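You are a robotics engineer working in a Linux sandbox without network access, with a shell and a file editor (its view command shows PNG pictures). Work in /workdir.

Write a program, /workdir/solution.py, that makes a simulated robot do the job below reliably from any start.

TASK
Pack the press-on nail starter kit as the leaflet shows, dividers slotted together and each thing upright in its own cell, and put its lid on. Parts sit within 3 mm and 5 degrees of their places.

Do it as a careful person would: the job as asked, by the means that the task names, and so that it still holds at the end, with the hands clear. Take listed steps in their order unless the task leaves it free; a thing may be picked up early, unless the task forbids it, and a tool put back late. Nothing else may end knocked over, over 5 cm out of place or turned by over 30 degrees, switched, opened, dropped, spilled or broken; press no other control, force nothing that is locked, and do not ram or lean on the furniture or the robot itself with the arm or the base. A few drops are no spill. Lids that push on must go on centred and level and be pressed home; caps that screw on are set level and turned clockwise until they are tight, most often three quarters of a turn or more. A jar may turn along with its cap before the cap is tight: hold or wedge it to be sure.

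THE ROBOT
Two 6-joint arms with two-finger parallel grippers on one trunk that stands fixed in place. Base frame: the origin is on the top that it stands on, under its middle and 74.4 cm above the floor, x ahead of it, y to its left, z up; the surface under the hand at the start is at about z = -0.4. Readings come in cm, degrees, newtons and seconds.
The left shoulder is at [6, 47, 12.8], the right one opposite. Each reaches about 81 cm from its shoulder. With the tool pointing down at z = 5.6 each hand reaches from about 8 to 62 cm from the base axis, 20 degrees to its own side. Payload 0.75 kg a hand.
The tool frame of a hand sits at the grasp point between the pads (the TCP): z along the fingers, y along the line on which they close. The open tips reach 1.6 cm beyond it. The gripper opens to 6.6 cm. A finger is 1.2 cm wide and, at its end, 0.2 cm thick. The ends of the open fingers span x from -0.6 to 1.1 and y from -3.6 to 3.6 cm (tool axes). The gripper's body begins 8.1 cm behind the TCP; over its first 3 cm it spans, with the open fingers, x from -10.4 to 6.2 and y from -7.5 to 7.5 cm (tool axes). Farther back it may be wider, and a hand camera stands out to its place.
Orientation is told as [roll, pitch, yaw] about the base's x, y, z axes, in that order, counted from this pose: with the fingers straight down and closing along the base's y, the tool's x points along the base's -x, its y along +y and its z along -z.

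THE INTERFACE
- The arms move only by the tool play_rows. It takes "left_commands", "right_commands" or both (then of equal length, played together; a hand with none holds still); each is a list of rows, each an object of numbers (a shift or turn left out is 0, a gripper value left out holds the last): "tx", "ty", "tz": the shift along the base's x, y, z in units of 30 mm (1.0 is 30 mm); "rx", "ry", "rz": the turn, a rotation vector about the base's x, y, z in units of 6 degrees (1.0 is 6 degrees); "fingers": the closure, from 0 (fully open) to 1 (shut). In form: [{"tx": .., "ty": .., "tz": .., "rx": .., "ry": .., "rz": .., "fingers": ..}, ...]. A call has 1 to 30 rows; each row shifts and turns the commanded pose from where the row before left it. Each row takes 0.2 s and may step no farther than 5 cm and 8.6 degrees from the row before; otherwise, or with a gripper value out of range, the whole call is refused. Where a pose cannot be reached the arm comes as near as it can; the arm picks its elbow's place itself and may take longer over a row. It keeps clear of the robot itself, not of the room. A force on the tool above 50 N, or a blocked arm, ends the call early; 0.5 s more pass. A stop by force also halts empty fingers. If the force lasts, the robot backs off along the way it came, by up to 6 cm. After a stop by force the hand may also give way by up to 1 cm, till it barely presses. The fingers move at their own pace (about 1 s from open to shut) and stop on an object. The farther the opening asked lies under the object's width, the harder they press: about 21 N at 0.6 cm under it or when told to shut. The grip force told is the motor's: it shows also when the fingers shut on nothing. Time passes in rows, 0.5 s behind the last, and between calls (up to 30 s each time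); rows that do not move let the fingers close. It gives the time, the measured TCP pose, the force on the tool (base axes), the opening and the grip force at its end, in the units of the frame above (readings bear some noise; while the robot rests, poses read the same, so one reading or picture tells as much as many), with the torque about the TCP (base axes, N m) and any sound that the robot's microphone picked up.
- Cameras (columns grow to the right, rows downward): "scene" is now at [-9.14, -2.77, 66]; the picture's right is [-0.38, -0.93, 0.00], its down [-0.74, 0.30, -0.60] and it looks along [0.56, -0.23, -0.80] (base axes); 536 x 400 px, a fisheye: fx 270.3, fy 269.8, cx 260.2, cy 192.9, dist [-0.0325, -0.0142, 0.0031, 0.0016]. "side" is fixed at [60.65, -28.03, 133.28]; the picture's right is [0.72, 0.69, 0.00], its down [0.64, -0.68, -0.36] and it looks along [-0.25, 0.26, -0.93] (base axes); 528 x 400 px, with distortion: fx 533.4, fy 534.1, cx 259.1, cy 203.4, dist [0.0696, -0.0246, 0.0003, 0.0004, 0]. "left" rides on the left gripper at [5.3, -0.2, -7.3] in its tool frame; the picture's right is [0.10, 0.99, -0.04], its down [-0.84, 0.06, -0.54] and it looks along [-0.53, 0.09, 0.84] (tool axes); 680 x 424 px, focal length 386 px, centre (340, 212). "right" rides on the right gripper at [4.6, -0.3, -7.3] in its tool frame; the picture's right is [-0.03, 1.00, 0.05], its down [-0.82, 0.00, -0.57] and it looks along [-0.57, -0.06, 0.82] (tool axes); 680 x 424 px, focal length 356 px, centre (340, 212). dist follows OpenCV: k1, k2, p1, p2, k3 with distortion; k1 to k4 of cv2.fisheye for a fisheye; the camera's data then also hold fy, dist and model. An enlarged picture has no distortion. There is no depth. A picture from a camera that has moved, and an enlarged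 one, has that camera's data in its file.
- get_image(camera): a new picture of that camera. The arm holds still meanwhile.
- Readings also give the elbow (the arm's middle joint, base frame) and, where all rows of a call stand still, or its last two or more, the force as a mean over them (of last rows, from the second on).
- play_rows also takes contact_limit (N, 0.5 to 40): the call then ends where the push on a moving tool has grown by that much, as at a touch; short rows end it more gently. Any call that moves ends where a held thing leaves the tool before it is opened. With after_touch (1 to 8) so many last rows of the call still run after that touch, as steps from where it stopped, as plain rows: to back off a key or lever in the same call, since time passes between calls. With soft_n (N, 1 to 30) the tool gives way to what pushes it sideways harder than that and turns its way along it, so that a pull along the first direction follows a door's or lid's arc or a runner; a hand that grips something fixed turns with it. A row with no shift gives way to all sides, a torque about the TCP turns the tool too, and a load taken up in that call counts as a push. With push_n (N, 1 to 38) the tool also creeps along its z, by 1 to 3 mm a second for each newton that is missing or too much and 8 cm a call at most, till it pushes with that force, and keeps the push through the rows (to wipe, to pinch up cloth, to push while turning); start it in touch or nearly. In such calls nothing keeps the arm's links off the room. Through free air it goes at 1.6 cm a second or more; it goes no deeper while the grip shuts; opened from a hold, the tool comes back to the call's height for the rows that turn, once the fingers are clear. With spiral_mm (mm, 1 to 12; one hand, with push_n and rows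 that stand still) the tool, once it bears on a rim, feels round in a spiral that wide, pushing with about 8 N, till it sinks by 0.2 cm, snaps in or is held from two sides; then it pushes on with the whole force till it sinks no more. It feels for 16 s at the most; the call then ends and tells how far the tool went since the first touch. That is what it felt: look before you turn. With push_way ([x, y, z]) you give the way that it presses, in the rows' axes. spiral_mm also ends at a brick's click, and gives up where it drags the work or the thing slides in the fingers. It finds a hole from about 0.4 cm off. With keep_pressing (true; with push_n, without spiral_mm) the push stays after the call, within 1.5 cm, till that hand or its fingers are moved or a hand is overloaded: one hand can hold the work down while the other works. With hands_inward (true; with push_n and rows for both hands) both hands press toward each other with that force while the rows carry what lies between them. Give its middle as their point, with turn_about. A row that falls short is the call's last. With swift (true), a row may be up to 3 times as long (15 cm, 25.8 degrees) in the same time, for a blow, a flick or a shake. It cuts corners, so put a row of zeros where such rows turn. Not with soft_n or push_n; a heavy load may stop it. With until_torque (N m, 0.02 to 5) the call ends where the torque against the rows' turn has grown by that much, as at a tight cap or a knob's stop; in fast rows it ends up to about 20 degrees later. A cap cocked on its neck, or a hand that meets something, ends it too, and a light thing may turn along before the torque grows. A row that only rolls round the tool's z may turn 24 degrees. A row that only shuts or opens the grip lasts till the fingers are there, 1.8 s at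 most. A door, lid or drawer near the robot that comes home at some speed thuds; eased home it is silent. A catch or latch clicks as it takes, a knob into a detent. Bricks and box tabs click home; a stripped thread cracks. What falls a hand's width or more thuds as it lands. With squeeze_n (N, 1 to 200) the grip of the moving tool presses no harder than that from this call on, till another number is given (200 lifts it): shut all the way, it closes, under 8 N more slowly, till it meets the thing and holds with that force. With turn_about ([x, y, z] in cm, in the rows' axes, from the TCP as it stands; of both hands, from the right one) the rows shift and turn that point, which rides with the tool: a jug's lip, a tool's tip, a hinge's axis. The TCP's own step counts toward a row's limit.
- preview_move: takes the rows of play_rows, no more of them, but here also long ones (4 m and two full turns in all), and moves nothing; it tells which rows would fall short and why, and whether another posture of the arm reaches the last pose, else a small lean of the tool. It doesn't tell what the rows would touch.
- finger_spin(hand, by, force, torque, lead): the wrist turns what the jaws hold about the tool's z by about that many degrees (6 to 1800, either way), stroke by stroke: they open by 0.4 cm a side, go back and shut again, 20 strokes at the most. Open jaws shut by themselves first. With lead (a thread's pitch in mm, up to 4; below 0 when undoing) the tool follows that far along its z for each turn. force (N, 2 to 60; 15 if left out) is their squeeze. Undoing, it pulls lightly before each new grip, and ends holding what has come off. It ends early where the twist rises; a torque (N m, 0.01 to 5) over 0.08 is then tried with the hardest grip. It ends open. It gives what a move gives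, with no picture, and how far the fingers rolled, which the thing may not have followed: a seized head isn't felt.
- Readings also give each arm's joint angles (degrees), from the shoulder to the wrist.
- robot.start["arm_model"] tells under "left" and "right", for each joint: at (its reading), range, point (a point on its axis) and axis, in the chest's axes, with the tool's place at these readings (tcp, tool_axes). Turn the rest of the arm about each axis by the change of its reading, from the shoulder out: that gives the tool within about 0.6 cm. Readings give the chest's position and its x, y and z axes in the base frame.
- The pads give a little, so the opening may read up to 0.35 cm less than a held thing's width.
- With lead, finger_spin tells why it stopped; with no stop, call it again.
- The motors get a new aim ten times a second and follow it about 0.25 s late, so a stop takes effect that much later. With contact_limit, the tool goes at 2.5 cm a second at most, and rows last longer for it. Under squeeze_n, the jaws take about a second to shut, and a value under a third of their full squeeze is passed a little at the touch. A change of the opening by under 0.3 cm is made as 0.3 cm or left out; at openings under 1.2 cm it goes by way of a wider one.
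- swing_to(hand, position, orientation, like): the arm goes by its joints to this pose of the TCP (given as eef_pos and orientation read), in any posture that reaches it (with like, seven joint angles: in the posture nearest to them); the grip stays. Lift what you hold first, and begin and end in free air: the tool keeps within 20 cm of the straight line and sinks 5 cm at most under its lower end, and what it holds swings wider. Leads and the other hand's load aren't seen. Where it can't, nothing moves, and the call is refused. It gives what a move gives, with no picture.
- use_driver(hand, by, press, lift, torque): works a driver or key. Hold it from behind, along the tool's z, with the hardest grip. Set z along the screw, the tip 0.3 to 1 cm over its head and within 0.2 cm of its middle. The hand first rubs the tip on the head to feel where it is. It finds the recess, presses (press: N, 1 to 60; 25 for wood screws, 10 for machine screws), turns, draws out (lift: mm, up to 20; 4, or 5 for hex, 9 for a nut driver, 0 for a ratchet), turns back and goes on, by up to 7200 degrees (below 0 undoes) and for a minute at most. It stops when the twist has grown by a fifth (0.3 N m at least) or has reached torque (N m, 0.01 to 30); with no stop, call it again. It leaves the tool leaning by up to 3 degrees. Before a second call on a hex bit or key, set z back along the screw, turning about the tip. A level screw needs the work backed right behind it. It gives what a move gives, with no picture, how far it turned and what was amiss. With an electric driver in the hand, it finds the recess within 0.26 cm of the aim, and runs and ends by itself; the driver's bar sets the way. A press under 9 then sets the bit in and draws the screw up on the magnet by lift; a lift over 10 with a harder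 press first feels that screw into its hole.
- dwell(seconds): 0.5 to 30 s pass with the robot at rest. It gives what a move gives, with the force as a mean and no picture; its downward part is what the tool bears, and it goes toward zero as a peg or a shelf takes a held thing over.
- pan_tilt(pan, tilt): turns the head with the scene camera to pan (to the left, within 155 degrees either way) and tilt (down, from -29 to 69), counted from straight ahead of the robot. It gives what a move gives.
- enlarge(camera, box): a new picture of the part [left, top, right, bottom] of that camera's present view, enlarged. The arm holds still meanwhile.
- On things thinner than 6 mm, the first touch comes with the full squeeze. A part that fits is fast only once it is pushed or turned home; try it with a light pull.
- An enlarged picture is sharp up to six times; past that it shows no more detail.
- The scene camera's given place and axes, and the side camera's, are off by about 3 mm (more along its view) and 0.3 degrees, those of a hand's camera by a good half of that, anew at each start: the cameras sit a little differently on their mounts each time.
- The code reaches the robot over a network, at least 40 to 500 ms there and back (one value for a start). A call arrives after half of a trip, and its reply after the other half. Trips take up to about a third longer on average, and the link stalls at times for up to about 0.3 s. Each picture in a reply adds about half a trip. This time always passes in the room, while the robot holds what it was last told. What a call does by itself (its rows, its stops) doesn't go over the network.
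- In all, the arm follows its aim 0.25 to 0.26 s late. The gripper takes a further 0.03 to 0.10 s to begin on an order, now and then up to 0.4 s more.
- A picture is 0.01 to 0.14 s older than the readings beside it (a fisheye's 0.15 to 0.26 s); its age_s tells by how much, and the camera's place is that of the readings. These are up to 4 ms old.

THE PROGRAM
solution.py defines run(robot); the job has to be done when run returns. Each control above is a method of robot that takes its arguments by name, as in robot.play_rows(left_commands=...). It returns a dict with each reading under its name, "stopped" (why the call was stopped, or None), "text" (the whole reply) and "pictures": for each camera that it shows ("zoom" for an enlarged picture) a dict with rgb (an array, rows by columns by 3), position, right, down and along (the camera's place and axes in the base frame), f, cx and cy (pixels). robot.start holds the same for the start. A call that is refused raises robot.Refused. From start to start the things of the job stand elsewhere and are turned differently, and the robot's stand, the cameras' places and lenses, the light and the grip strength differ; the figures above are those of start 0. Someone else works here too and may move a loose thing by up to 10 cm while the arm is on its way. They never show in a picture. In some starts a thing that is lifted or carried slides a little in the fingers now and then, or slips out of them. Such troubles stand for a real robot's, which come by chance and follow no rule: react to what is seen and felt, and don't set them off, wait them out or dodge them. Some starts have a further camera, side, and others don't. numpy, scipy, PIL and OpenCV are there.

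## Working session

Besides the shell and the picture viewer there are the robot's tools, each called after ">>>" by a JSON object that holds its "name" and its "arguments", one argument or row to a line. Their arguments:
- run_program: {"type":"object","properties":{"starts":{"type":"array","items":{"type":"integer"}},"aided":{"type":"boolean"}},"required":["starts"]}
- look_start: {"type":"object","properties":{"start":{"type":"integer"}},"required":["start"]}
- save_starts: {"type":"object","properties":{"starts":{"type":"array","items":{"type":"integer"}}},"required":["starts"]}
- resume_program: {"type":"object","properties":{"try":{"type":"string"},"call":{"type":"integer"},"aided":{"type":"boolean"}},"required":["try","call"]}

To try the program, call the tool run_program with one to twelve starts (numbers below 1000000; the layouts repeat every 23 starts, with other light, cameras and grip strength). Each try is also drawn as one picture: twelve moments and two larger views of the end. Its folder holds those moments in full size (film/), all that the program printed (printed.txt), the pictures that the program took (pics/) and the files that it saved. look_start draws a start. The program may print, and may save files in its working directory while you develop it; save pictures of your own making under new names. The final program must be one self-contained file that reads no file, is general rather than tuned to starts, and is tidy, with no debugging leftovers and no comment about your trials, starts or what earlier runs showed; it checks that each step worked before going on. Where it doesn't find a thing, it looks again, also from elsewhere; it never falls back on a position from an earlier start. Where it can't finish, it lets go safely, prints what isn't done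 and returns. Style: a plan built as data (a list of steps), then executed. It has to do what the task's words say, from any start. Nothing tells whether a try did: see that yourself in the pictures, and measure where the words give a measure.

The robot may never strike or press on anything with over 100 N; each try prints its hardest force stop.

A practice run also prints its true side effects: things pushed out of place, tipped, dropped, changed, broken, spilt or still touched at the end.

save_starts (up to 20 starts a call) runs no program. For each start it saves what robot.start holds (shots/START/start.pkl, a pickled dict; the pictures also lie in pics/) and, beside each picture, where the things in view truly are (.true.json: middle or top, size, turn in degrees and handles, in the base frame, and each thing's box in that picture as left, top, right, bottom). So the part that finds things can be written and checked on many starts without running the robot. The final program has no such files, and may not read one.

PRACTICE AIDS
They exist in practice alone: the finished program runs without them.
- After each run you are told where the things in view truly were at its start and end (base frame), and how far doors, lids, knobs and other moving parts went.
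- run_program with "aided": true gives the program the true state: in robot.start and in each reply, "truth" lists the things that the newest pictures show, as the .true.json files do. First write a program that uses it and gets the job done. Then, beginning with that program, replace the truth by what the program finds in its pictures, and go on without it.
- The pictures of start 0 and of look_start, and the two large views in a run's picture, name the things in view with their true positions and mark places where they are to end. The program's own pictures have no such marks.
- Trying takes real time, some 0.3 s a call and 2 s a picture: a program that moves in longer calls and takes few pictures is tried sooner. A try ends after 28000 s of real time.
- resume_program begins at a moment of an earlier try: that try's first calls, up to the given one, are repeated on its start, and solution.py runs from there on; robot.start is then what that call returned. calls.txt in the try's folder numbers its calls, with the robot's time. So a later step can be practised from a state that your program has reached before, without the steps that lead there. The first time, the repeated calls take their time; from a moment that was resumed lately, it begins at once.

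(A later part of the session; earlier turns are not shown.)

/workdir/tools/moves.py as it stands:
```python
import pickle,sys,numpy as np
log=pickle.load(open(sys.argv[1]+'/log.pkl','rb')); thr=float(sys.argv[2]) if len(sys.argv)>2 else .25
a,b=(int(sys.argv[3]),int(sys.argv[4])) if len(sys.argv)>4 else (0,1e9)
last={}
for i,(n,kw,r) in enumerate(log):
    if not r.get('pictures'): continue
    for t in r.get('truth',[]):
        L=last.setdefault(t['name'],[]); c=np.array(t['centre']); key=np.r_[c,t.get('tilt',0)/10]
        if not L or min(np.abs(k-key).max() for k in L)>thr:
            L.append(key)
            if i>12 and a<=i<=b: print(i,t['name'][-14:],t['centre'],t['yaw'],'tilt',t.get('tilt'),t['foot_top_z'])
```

>>> {"name": "run_program", "arguments": {
  "starts": [2,3,4,7],
  "aided": true
}}

```text
start 2: the program ran to its end; ended at 454 s after 335 calls; force stops 0; side effects: the hand isn't clear of kit box; picture: runs/012_start2/film.png
truly, at the start (base frame, cm): starter kit box middle [34.3, -2.4, 2.7], turned -77.0 degrees; long divider middle [16.8, 17.9, 1.7], turned 102.0 degrees; short divider middle [22.1, 14.6, 1.7], turned 102.0 degrees; upper tier middle [30.1, -32.3, 1.7], turned 106.0 degrees; short divider middle [24.1, 26.7, 1.7], turned -78.0 degrees; short divider middle [26.5, 15.5, 1.7], turned 102.0 degrees; bow lid middle [43.1, -26.6, 2.0], turned -86.0 degrees; mini glue bottle middle [39.3, 15.3, 2.8], turned -78.0 degrees; mini oil bottle middle [31.6, 25.3, 2.8], turned -73.0 degrees; mini buffer block middle [33.9, 13.5, 2.8], turned -84.0 degrees; mini lotion bottle middle [35.5, 33.2, 2.8], turned -78.0 degrees; base coat bottle middle [37.0, 19.7, 2.8], turned 137.0 degrees; top coat bottle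 middle [29.1, 31.8, 2.8], turned -78.0 degrees; mini remover bottle middle [30.2, 20.1, 2.8], turned -7.0 degrees; glitter vial middle [48.7, 28.0, 2.2], turned 113.0 degrees; nail case middle [19.6, -1.7, 1.1], turned 101.0 degrees
truly, at the end (base frame, cm): starter kit box middle [34.8, -1.9, 2.7], turned -80.0 degrees; long divider middle [34.8, -1.9, 1.5], turned 100.0 degrees; short divider middle [35.6, -6.2, 1.5], turned 10.0 degrees; upper tier middle [30.1, -32.3, 1.7], turned 106.0 degrees; short divider middle [34.0, 2.5, 1.5], turned -170.0 degrees; short divider middle [34.9, -1.9, 1.5], turned -170.0 degrees; bow lid middle [43.1, -26.6, 2.0], turned -86.0 degrees; mini glue bottle middle [39.3, 15.3, 2.8], turned -78.0 degrees; mini oil bottle middle [31.6, 25.3, 2.8], turned -74.0 degrees; mini buffer block middle [33.9, 13.5, 2.8], turned -84.0 degrees; mini lotion bottle middle [35.5, 33.2, 2.8], turned -78.0 degrees; base coat bottle middle [37.0, 19.7, 2.8], turned 137.0 degrees; top coat bottle middle [29.2, 31.8, 2.8], turned -78.0 degrees; mini remover bottle middle [30.2, 20.1, 2.8], turned -7.0 degrees; glitter vial middle [48.7, 28.0, 2.2], turned 113.0 degrees; nail case middle [19.6, -1.7, 1.1], turned 101.0 degrees
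CRASH Trouble('the short divider 3 is not where it was')
wall 630 cpu 38

start 3: the program ran to its end; ended at 317 s after 243 calls; force stops 0; side effects: kit short is still touched; picture: runs/012_start3/film.png
truly, at the start (base frame, cm): starter kit box middle [30.6, -0.8, 2.7], turned -94.0 degrees; long divider middle [21.1, 21.7, 1.7], turned -94.0 degrees; short divider middle [25.2, 17.3, 1.7], turned -94.0 degrees; upper tier middle [36.6, -29.0, 1.7], turned 93.0 degrees; short divider middle [30.3, 28.1, 1.7], turned -94.0 degrees; short divider middle [30.3, 18.8, 1.7], turned 72.0 degrees; bow lid middle [23.9, -30.8, 2.0], turned 87.0 degrees; mini glue bottle middle [41.6, 13.4, 2.8], turned -94.0 degrees; mini oil bottle middle [37.9, 19.6, 2.8], turned 179.0 degrees; mini buffer block middle [34.2, 24.1, 2.8], turned 98.0 degrees; mini lotion bottle middle [42.7, 31.2, 2.8], turned -94.0 degrees; base coat bottle middle [51.1, 23.2, 2.2], turned 44.0 degrees; top coat bottle middle [36.4, 31.6, 2.8], turned -94.0 degrees; mini remover bottle middle [42.3, 25.3, 2.8], turned -94.0 degrees; glitter vial middle [36.5, 13.5, 2.8], turned -51.0 degrees; nail case middle [18.1, 3.0, 1.1], turned -87.0 degrees
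truly, at the end (base frame, cm): starter kit box middle [31.8, -5.0, 2.7], turned -102.0 degrees; long divider middle [31.8, -5.0, 1.5], turned -102.0 degrees; short divider middle [30.9, -9.2, 1.5], turned 168.0 degrees; upper tier middle [36.6, -29.0, 1.7], turned 93.0 degrees; short divider middle [31.8, -5.1, 1.5], turned 168.0 degrees; short divider middle [34.2, 2.2, 8.6], turned 7.0 degrees; bow lid middle [23.9, -30.8, 2.0], turned 87.0 degrees; mini glue bottle middle [41.6, 13.4, 2.8], turned -94.0 degrees; mini oil bottle middle [37.8, 19.6, 2.8], turned 179.0 degrees; mini buffer block middle [34.2, 24.1, 2.8], turned 98.0 degrees; mini lotion bottle middle [42.6, 31.2, 2.8], turned -94.0 degrees; base coat bottle middle [51.1, 23.2, 2.2], turned 44.0 degrees; top coat bottle middle [36.3, 31.6, 2.8], turned -94.0 degrees; mini remover bottle middle [42.3, 25.2, 2.8], turned -94.0 degrees; glitter vial middle [36.4, 13.5, 2.8], turned -51.0 degrees; nail case middle [18.1, 3.0, 1.1], turned -87.0 degrees
CRASH Trouble('the box is not where it was')
wall 511 cpu 47

start 4: the program ran to its end; ended at 275 s after 193 calls; force stops 0; side effects: none; picture: runs/012_start4/film.png
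truly, at the start (base frame, cm): starter kit box middle [38.6, -7.6, 2.2], turned -89.0 degrees; long divider middle [25.4, 18.1, 1.2], turned 96.0 degrees; short divider middle [31.1, 12.6, 1.2], turned 104.0 degrees; upper tier middle [49.2, -32.8, 1.2], turned 107.0 degrees; short divider middle [33.0, 24.2, 1.2], turned -84.0 degrees; short divider middle [34.1, 13.0, 1.2], turned 96.0 degrees; bow lid middle [36.3, -38.7, 1.5], turned 92.0 degrees; mini glue bottle middle [46.7, 11.3, 2.3], turned -84.0 degrees; mini oil bottle middle [38.3, 9.7, 2.3], turned -176.0 degrees; mini buffer block middle [38.2, 19.2, 2.3], turned 51.0 degrees; mini lotion bottle middle [44.9, 29.3, 2.3], turned -84.0 degrees; base coat bottle middle [58.0, 20.2, 1.7], turned -176.0 degrees; top coat bottle middle [38.5, 28.7, 2.3], turned -84.0 degrees; mini remover bottle middle [45.5, 23.3, 2.3], turned -84.0 degrees; glitter vial middle [47.1, 17.2, 2.3], turned 93.0 degrees; nail case middle [24.5, -13.4, 0.6], turned 74.0 degrees
truly, at the end (base frame, cm): starter kit box middle [38.7, -7.8, 2.2], turned -89.0 degrees; long divider middle [38.8, -7.8, 1.0], turned 91.0 degrees; short divider middle [31.0, 12.5, 1.2], turned 104.0 degrees; upper tier middle [49.2, -32.8, 1.2], turned 107.0 degrees; short divider middle [19.9, 0.7, -0.8], turned -120.0 degrees; short divider middle [34.1, 12.9, 1.2], turned 96.0 degrees; bow lid middle [36.3, -38.7, 1.5], turned 92.0 degrees; mini glue bottle middle [46.6, 11.3, 2.3], turned -84.0 degrees; mini oil bottle middle [38.2, 9.7, 2.3], turned -176.0 degrees; mini buffer block middle [38.2, 19.2, 2.3], turned 51.0 degrees; mini lotion bottle middle [44.8, 29.3, 2.3], turned -84.0 degrees; base coat bottle middle [58.0, 20.2, 1.7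], turned -176.0 degrees; top coat bottle middle [38.4, 28.6, 2.3], turned -84.0 degrees; mini remover bottle middle [45.4, 23.3, 2.3], turned -84.0 degrees; glitter vial middle [47.0, 17.2, 2.3], turned 93.0 degrees; nail case middle [24.5, -13.4, 0.6], turned 74.0 degrees
CRASH Trouble('the fingers did not get the short divider 1')
wall 336 cpu 31

start 7: the program ran to its end; ended at 380 s after 265 calls; force stops 0; side effects: none; picture: runs/012_start7/film.png
truly, at the start (base frame, cm): starter kit box middle [34.1, 4.7, 2.4], turned -93.0 degrees; long divider middle [22.9, 27.4, 1.4], turned 87.0 degrees; short divider middle [27.6, 22.7, 1.4], turned 95.0 degrees; upper tier middle [41.4, -20.9, 1.3], turned 84.0 degrees; short divider middle [31.0, 33.8, 1.4], turned -91.0 degrees; short divider middle [32.2, 22.4, 1.4], turned 84.0 degrees; bow lid middle [26.4, -21.4, 1.7], turned 88.0 degrees; mini glue bottle middle [40.8, 19.8, 2.5], turned -90.0 degrees; mini oil bottle middle [36.9, 31.5, 2.5], turned -91.0 degrees; mini buffer block middle [36.6, 19.4, 2.5], turned 89.0 degrees; mini lotion bottle middle [43.5, 37.4, 2.5], turned -91.0 degrees; base coat bottle middle [43.2, 30.6, 2.5], turned -67.0 degrees; top coat bottle middle [37.1, 37.5, 2.5], turned -91.0 degrees; mini remover bottle middle [38.2, 23.9, 2.5], turned -56.0 degrees; glitter vial middle [53.1, 27.6, 1.9], turned 72.0 degrees; nail case middle [21.4, 10.7, 0.8], turned 92.0 degrees
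truly, at the end (base frame, cm): starter kit box middle [34.3, 4.8, 2.4], turned -93.0 degrees; long divider middle [34.4, 4.7, 1.2], turned 87.0 degrees; short divider middle [34.2, 0.4, 1.2], turned -3.0 degrees; upper tier middle [41.4, -20.9, 1.3], turned 84.0 degrees; short divider middle [34.3, 4.7, 1.2], turned 177.0 degrees; short divider middle [34.5, 9.1, 1.2], turned -3.0 degrees; bow lid middle [26.4, -21.4, 1.7], turned 88.0 degrees; mini glue bottle middle [40.8, 19.8, 2.5], turned -90.0 degrees; mini oil bottle middle [36.9, 31.5, 2.5], turned -91.0 degrees; mini buffer block middle [36.6, 19.4, 2.5], turned 89.0 degrees; mini lotion bottle middle [43.5, 37.4, 2.5], turned -91.0 degrees; base coat bottle middle [43.2, 30.6, 2.5], turned -66.0 degrees; top coat bottle middle [37.0, 37.5, 2.5], turned -91.0 degrees; mini remover bottle middle [38.1, 23.9, 2.5], turned -56.0 degrees; glitter vial middle [53.1, 27.6, 1.9], turned 72.0 degrees; nail case middle [21.4, 10.7, 0.8], turned 92.0 degrees
CRASH Trouble('the hand camera does not show the short divider 1')
wall 494 cpu 37
```

```bash
cd /workdir && for s in 2 3 4 7; do echo "== $s"; awk '/STEP short divider 1/{f=1} f' runs/012_start$s/trace.txt | cut -c1-200 | head -$( [ $s = 3 ] && echo 50 || echo 0); done; for s in 2 4 7; do echo "== $s"; grep -E "TROUBLE|STOCK|SLIDE|STOP|pick|SOUND" runs/012_start$s/trace.txt | cut -c1-190 | head -14; done
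```

```text
== 2
== 3
82 STEP short divider 1
82 pick left 0.12 tilt 0 (30 26 yaw 87 bend 114) (29 -1 yaw -5 bend 55)
85  look  sho 82/67 p57 
90   grip 0.19
93  look  sho 34/62 
96  look  box 63/64 p52 sho 38/44 rel[1.9 -0.1 74.5|-0.6 -0.3 20.5]
103  look  box 66/60 p47 sho 54/- rel[0.8 0.1 39.1|0.3 0.0 0.6]
107  look  box 60/65 p54 sho 55/- rel[0.7 -0.4 22.2|-0.1 -0.1 0.0]
111  look  box 52/67 sho 54/- rel[0.4 -0.2 8.3|-0.1 0.1 -0.0]
112   letgo
117  look  box 64/67 p54 sho 88/- rel[-0.1 -0.5 -0.2|-0.1 0.0 0.0]
117 STEP short divider 2
117 pick left 3.79 tilt 12 (25 18 yaw 87 bend 101) (32 -6 yaw -5 bend 39)
120  look  sho 81/59 p40 
125   grip 0.14
128  look  sho 42/56 
131  look  box 62/61 p50 sho 38/40 rel[1.6 0.0 81.0|-0.7 0.3 20.6]
138  look  box 52/62 p48 sho 57/53 rel[-0.2 -0.1 41.2|-0.1 0.1 0.5]
142  look  box 47/58 p47 sho 72/- rel[-0.6 0.5 24.6|0.0 0.2 -0.1]
146  look  box 52/60 p48 sho 74/- rel[-0.3 -0.4 9.9|-0.2 0.2 -0.0]
147   letgo
152  look  box 60/62 p49 sho 78/92 rel[-0.4 -0.3 1.0|-0.5 -0.2 -0.2]
152 STEP short divider 3
152 pick left 0.10 tilt 0 (31 19 yaw 72 bend 102) (33 3 yaw -4 bend 60)
155  look  sho 84/57 p27 
160   grip 0.11
163  look  sho 51/48 
166  look  box 57/64 p49 sho 33/46 rel[2.7 1.7 72.2|0.2 -0.5 20.5]
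173 TROUBLE the hand camera does not show the box
173  look  box[-1 5 0|0 0 -2] 19/34 p14 sho 34/26 rel[-0.4 -2.0 55.3|-1.3 -1.3 2.6]
183 STOCK missing [] moved [('box', [31.3, -1.9, 2.5], 1.0), ('long divider', [31.3, -2.0, 1.3], 1.0), ('short divider 1', [20.6, -2.3, 1.5], 1.0), ('short divider 2', [30.6, -7.0, 1.4], 1.0), ('short
183 STEP short divider 3
186  look  box[1 0 0|0 0 0] 32/34 p18 sho 34/63 rel[-0.2 0.9 73.9|-0.5 0.3 20.2]
191 TROUBLE the hand camera does not show the box
191  look  box[0 5 0|0 0 -3] 23/31 p11 sho 40/34 rel[-0.7 -1.8 55.7|-1.1 -1.3 3.2]
201 STOCK missing [] moved [('short divider 2', [31.5, 14.6, 0.2], -0.0), ('short divider 3', [24.1, 45.2, 26.5], 1.0)] sho[-111 -19 3|0 0 -79]p26 sho[-45 206 4|-72 65 -65]p27 sho[-151 412 253|0 0 9]p
201 STEP short divider 3
204 TROUBLE the hand camera does not show the box
204  look  box 23/30 p11 sho 40/44 rel[0.9 -0.4 71.7|0.0 0.0 19.9]
214 STOCK missing [] moved [('short divider 3', [24.3, 45.1, 26.5], 1.0)] sho[-111 -16 3|0 0 -79]p26 sho[-44 209 4|-72 65 -64]p24 sho[-149 415 253|0 0 10]p0
214 STEP short divider 3
217  look  box 25/32 p12 sho 37/43 rel[-0.4 1.2 71.7|-0.2 -0.1 19.6]
222 TROUBLE the box is not where it was
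222  look  box  p10 sho  rel[6.9 -1.5 55.2|-1.1 -1.2 0.7]
239 STOCK missing ['long divider'] moved [('box', [32.4, -2.5, 2.5], 1.0), ('long divider', [69.8, -28.8, -0.1], 0.0), ('short divider 3', [24.1, 45.1, 26.5], 1.0)] sho[-116 -23 2|0 0 -76]p26 sho[-59 
239 STEP short divider 3
243 TROUBLE the box is not where it was
243  look  box  p7 sho  rel[0.3 0.1 71.6|-0.2 -0.0 19.7]
243 CRASH 
== 4
== 7
== 2
44 pick left 1.35 tilt 0 (17 20 yaw -78 bend 120) (34 -0 yaw -77 bend 49)
84 STOCK missing [] moved [] lon[0 0 0|0 0 0]p63
84 pick left 3.47 tilt 12 (27 13 yaw -78 bend 105) (37 -2 yaw 13 bend 39)
120 pick right 4.43 tilt 24 (23 13 yaw 102 bend 47) (34 -7 yaw 13 bend 87)
156 pick right 0.01 tilt 0 (38 -6 yaw 12 bend 61) (37 -6 yaw 12 bend 61)
164 TROUBLE the fingers did not get the short divider 2
176 STOCK missing [] moved [] sho[-2 0 2|0 0 0]p38 sho[3 4 14|1 -1 0]p21
176 pick right 0.01 tilt 0 (37 -5 yaw 13 bend 60) (37 -6 yaw 12 bend 60)
187   SLIDE [-3 0 10|0 -2 0]
212 pick left 0.14 tilt 0 (24 28 yaw 102 bend 126) (35 3 yaw 11 bend 55)
248 TROUBLE the short divider 3 is not where it was
258 STOCK missing [] moved [] sho[-2 0 2|0 0 0]p44 sho[-2 1 0|1 0 0]p42 sho[0 -1 1|0 0 0]p24
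258 pick left 0.03 tilt 0 (36 3 yaw 11 bend 55) (36 3 yaw 11 bend 55)
261 TROUBLE the short divider 3 is not where it was
== 4
44 pick left 2.35 tilt 24 (25 22 yaw 96 bend 128) (38 -4 yaw 91 bend 53)
85 STOCK missing [] moved [] lon[0 0 0|0 0 0]p51
85 pick left 3.22 tilt 0 (32 26 yaw 96 bend 108) (22 2 yaw 60 bend 72)
104 pick right 0.06 tilt 0 (22 2 yaw 60 bend 61) (40 -8 yaw 0 bend 55)
109 TROUBLE the short divider 1 is not where it was
119 STOCK missing [] moved [('short divider 1', [29.4, 0.5, 1.6], 1.0)] sho[-88 83 1|0 0 -17]p8
119 pick right 0.10 tilt 0 (28 1 yaw -16 bend 54) (37 -8 yaw 0 bend 64)
129 TROUBLE the fingers did not get the short divider 1
141 STOCK missing [] moved [] sho[-87 83 0|0 0 -17]p25
141 pick right 0.10 tilt 0 (28 1 yaw -16 bend 52) (37 -8 yaw 0 bend 63)
150 TROUBLE the fingers did not get the short divider 1
162 STOCK missing [] moved [] sho[-86 83 0|0 0 -16]p16
162 pick right 0.10 tilt 0 (28 1 yaw -16 bend 52) (37 -8 yaw 0 bend 63)
173 TROUBLE the fingers did not get the short divider 1
== 7
44 pick left 0.23 tilt 0 (23 30 yaw 87 bend 130) (34 7 yaw 87 bend 71)
84 STOCK missing [] moved [] lon[0 1 0|0 0 0]p60
84 pick left 0.13 tilt 0 (31 35 yaw 89 bend 122) (36 4 yaw -3 bend 58)
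120 pick left 0.22 tilt 0 (28 20 yaw 95 bend 108) (32 0 yaw -3 bend 53)
156 pick left 0.12 tilt 0 (32 24 yaw 85 bend 106) (36 8 yaw -3 bend 69)
201 STOCK missing [] moved [('short divider 1', [22.8, 2.6, 1.6], 1.0)] sho[-112 -22 1|0 0 88]p7 sho[-1 -1 0|0 0 0]p38 sho[-4 0 0|0 0 0]p32
201 pick left 0.15 tilt 0 (23 4 yaw 86 bend 79) (36 4 yaw -3 bend 58)
205 TROUBLE the hand camera does not show the short divider 1
216 STOCK missing [] moved [] sho[-112 -21 1|0 0 87]p28 sho[-1 -1 0|0 0 0]p37 sho[-4 0 0|0 0 0]p31
216 pick left 0.14 tilt 0 (23 4 yaw 84 bend 79) (36 4 yaw -3 bend 58)
220 TROUBLE the hand camera does not show the short divider 1
231 STOCK missing [] moved [] sho[-112 -21 1|0 0 86]p29 sho[-1 -1 0|0 0 0]p38 sho[-4 0 0|0 0 0]p32
231 pick left 0.14 tilt 0 (23 4 yaw 84 bend 79) (36 4 yaw -3 bend 58)
235 TROUBLE the hand camera does not show the short divider 1
```

```bash
cd /workdir && awk '$1>=120 && $1<=260' runs/012_start2/trace.txt | grep -v -E "STEP|pick|STOCK" | cut -c1-120; awk '$1>=180 && $1<=200' runs/012_start7/trace.txt | cut -c1-120;  awk '$1>=90 && $1<=104' runs/012_start4/trace.txt | cut -c1-120; python3 tools/moves.py runs/012_start2 .15 140 190 | grep short;  python3 tools/moves.py runs/012_start4 .15 95 110; python3 tools/replay.py runs/012_start2 156,248 0.8
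```

```text
120  look  box 65/65 p53 sho 56/64 p31 rel[-1.4 0.2 1.6|0.1 0.5 0.2]
124  look  sho 74/56 p37 
130   grip 0.16
133  look  sho 37/63 
136  look  box 68/69 p58 sho 39/- rel[1.5 -0.3 70.4|-0.1 -0.4 19.8]
141  look  box 60/66 p54 sho 66/- rel[0.3 -0.3 43.2|-0.0 -0.1 0.1]
145  look  box 63/67 p56 sho 56/- rel[-0.0 -0.2 22.7|-0.0 0.3 0.8]
150  look  box 63/69 p58 sho 68/- rel[0.3 0.2 12.1|0.3 0.6 0.3]
151   letgo
156  look  box[-2 0 0|0 0 -1] 62/65 p55 sho[0 -2 0|0 0 0] 63/- rel[3.5 0.7 13.6|1.2 -1.1 0.1]
159  look  box 60/70 p59 sho[-1 3 0|0 0 1] 10/49 p28 rel[2.6 3.7 13.9|1.3 -1.2 0.8]
164   grip 0.00
164 TROUBLE the fingers did not get the short divider 2
179  look  box 62/72 p60 sho[0 -2 0|1 0 0] 60/13 p13 rel[2.7 2.1 13.7|1.9 -1.1 0.1]
184   grip 0.13
187   SLIDE [-3 0 10|0 -2 0]
187  look  sho[-2 0 10|0 -1 0] 46/44 
190  look  box 61/72 p60 sho[3 0 2|0 1 0] 48/48 rel[-4.6 -1.1 70.7|-0.2 1.0 19.7]
198  look  box 61/71 p59 sho 54/51 rel[0.3 0.2 42.7|0.0 -0.0 0.5]
202  look  box 63/70 p59 sho 61/58 rel[-0.2 0.1 22.5|-0.0 0.3 -0.3]
206  look  box 58/68 p58 sho 69/60 rel[-0.5 -0.2 6.6|-0.2 0.1 -0.4]
207   letgo
212  look  box 60/71 p59 sho 66/68 p47 rel[-1.1 0.4 0.4|0.7 0.1 -0.0]
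217  look  sho 90/64 p49 
222   grip 0.16
225  look  sho 25/69 
228  look  box 61/67 p55 sho 36/45 rel[-0.9 2.2 73.3|0.3 0.3 20.4]
234  look  box 50/69 p54 sho 44/68 rel[-1.7 -1.6 43.9|-0.1 0.3 0.4]
238  look  box 61/67 p50 sho 42/79 rel[-0.5 -0.4 24.8|-0.3 0.2 -0.0]
242  look  box 68/64 p50 sho 33/81 rel[-1.0 -0.3 9.1|-0.3 0.6 -0.0]
243   letgo
248 TROUBLE the short divider 3 is not where it was
248  look  box  p54 sho  p0 rel[-0.3 -1.4 0.9|-0.3 0.1 -0.0]
183  look  box 59/74 p57 sho 65/73 rel[-0.6 -0.0 22.7|-0.3 -0.3 0.2]
187  look  box 51/74 p57 sho 69/83 rel[-0.8 0.5 7.9|0.2 0.2 -0.0]
188   letgo
193  look  box 56/71 p56 sho 80/68 p46 rel[-1.0 -0.4 -0.5|-0.3 -0.0 -0.1]
93   grip 0.15
96  look  sho 20/49 
99  look  sho 58/45 
101   letgo
104 STEP short divider 1
104 pick right 0.06 tilt 0 (22 2 yaw 60 bend 61) (40 -8 yaw 0 bend 55)
140 short divider [35.5, -6.6, 5.7] 13.0 tilt 1 [4.2, 7.3]
144 short divider [35.3, -6.6, 3.7] 13.0 tilt 1 [2.1, 5.3]
144 short divider [34.4, -2.3, 1.5] -167.0 tilt 0 [0.0, 3.0]
149 short divider [35.3, -6.6, 2.7] 12.0 tilt 1 [1.1, 4.2]
155 short divider [35.2, -6.4, 1.5] 12.0 tilt 0 [0.0, 3.0]
155 short divider [34.4, -2.1, 1.5] -168.0 tilt 0 [0.0, 3.0]
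170 short divider [35.2, -6.0, 1.5] 12.0 tilt 1 [0.0, 3.0]
170 short divider [34.4, -1.8, 1.5] -168.0 tilt 0 [0.0, 3.0]
186 short divider [35.3, -6.1, 5.5] 12.0 tilt 1 [4.0, 7.0]
189 short divider [34.8, -6.3, 8.5] 32.0 tilt 2 [6.8, 10.1]
95 short divider [32.9, 24.2, 5.3] -84.0 tilt 0 [3.8, 6.8]
98 short divider [21.6, -0.1, 2.1] -120.0 tilt 0 [0.6, 3.7]
108 short divider [19.9, 0.7, -0.8] -120.0 tilt 90 [-0.9, -0.6]
written
```

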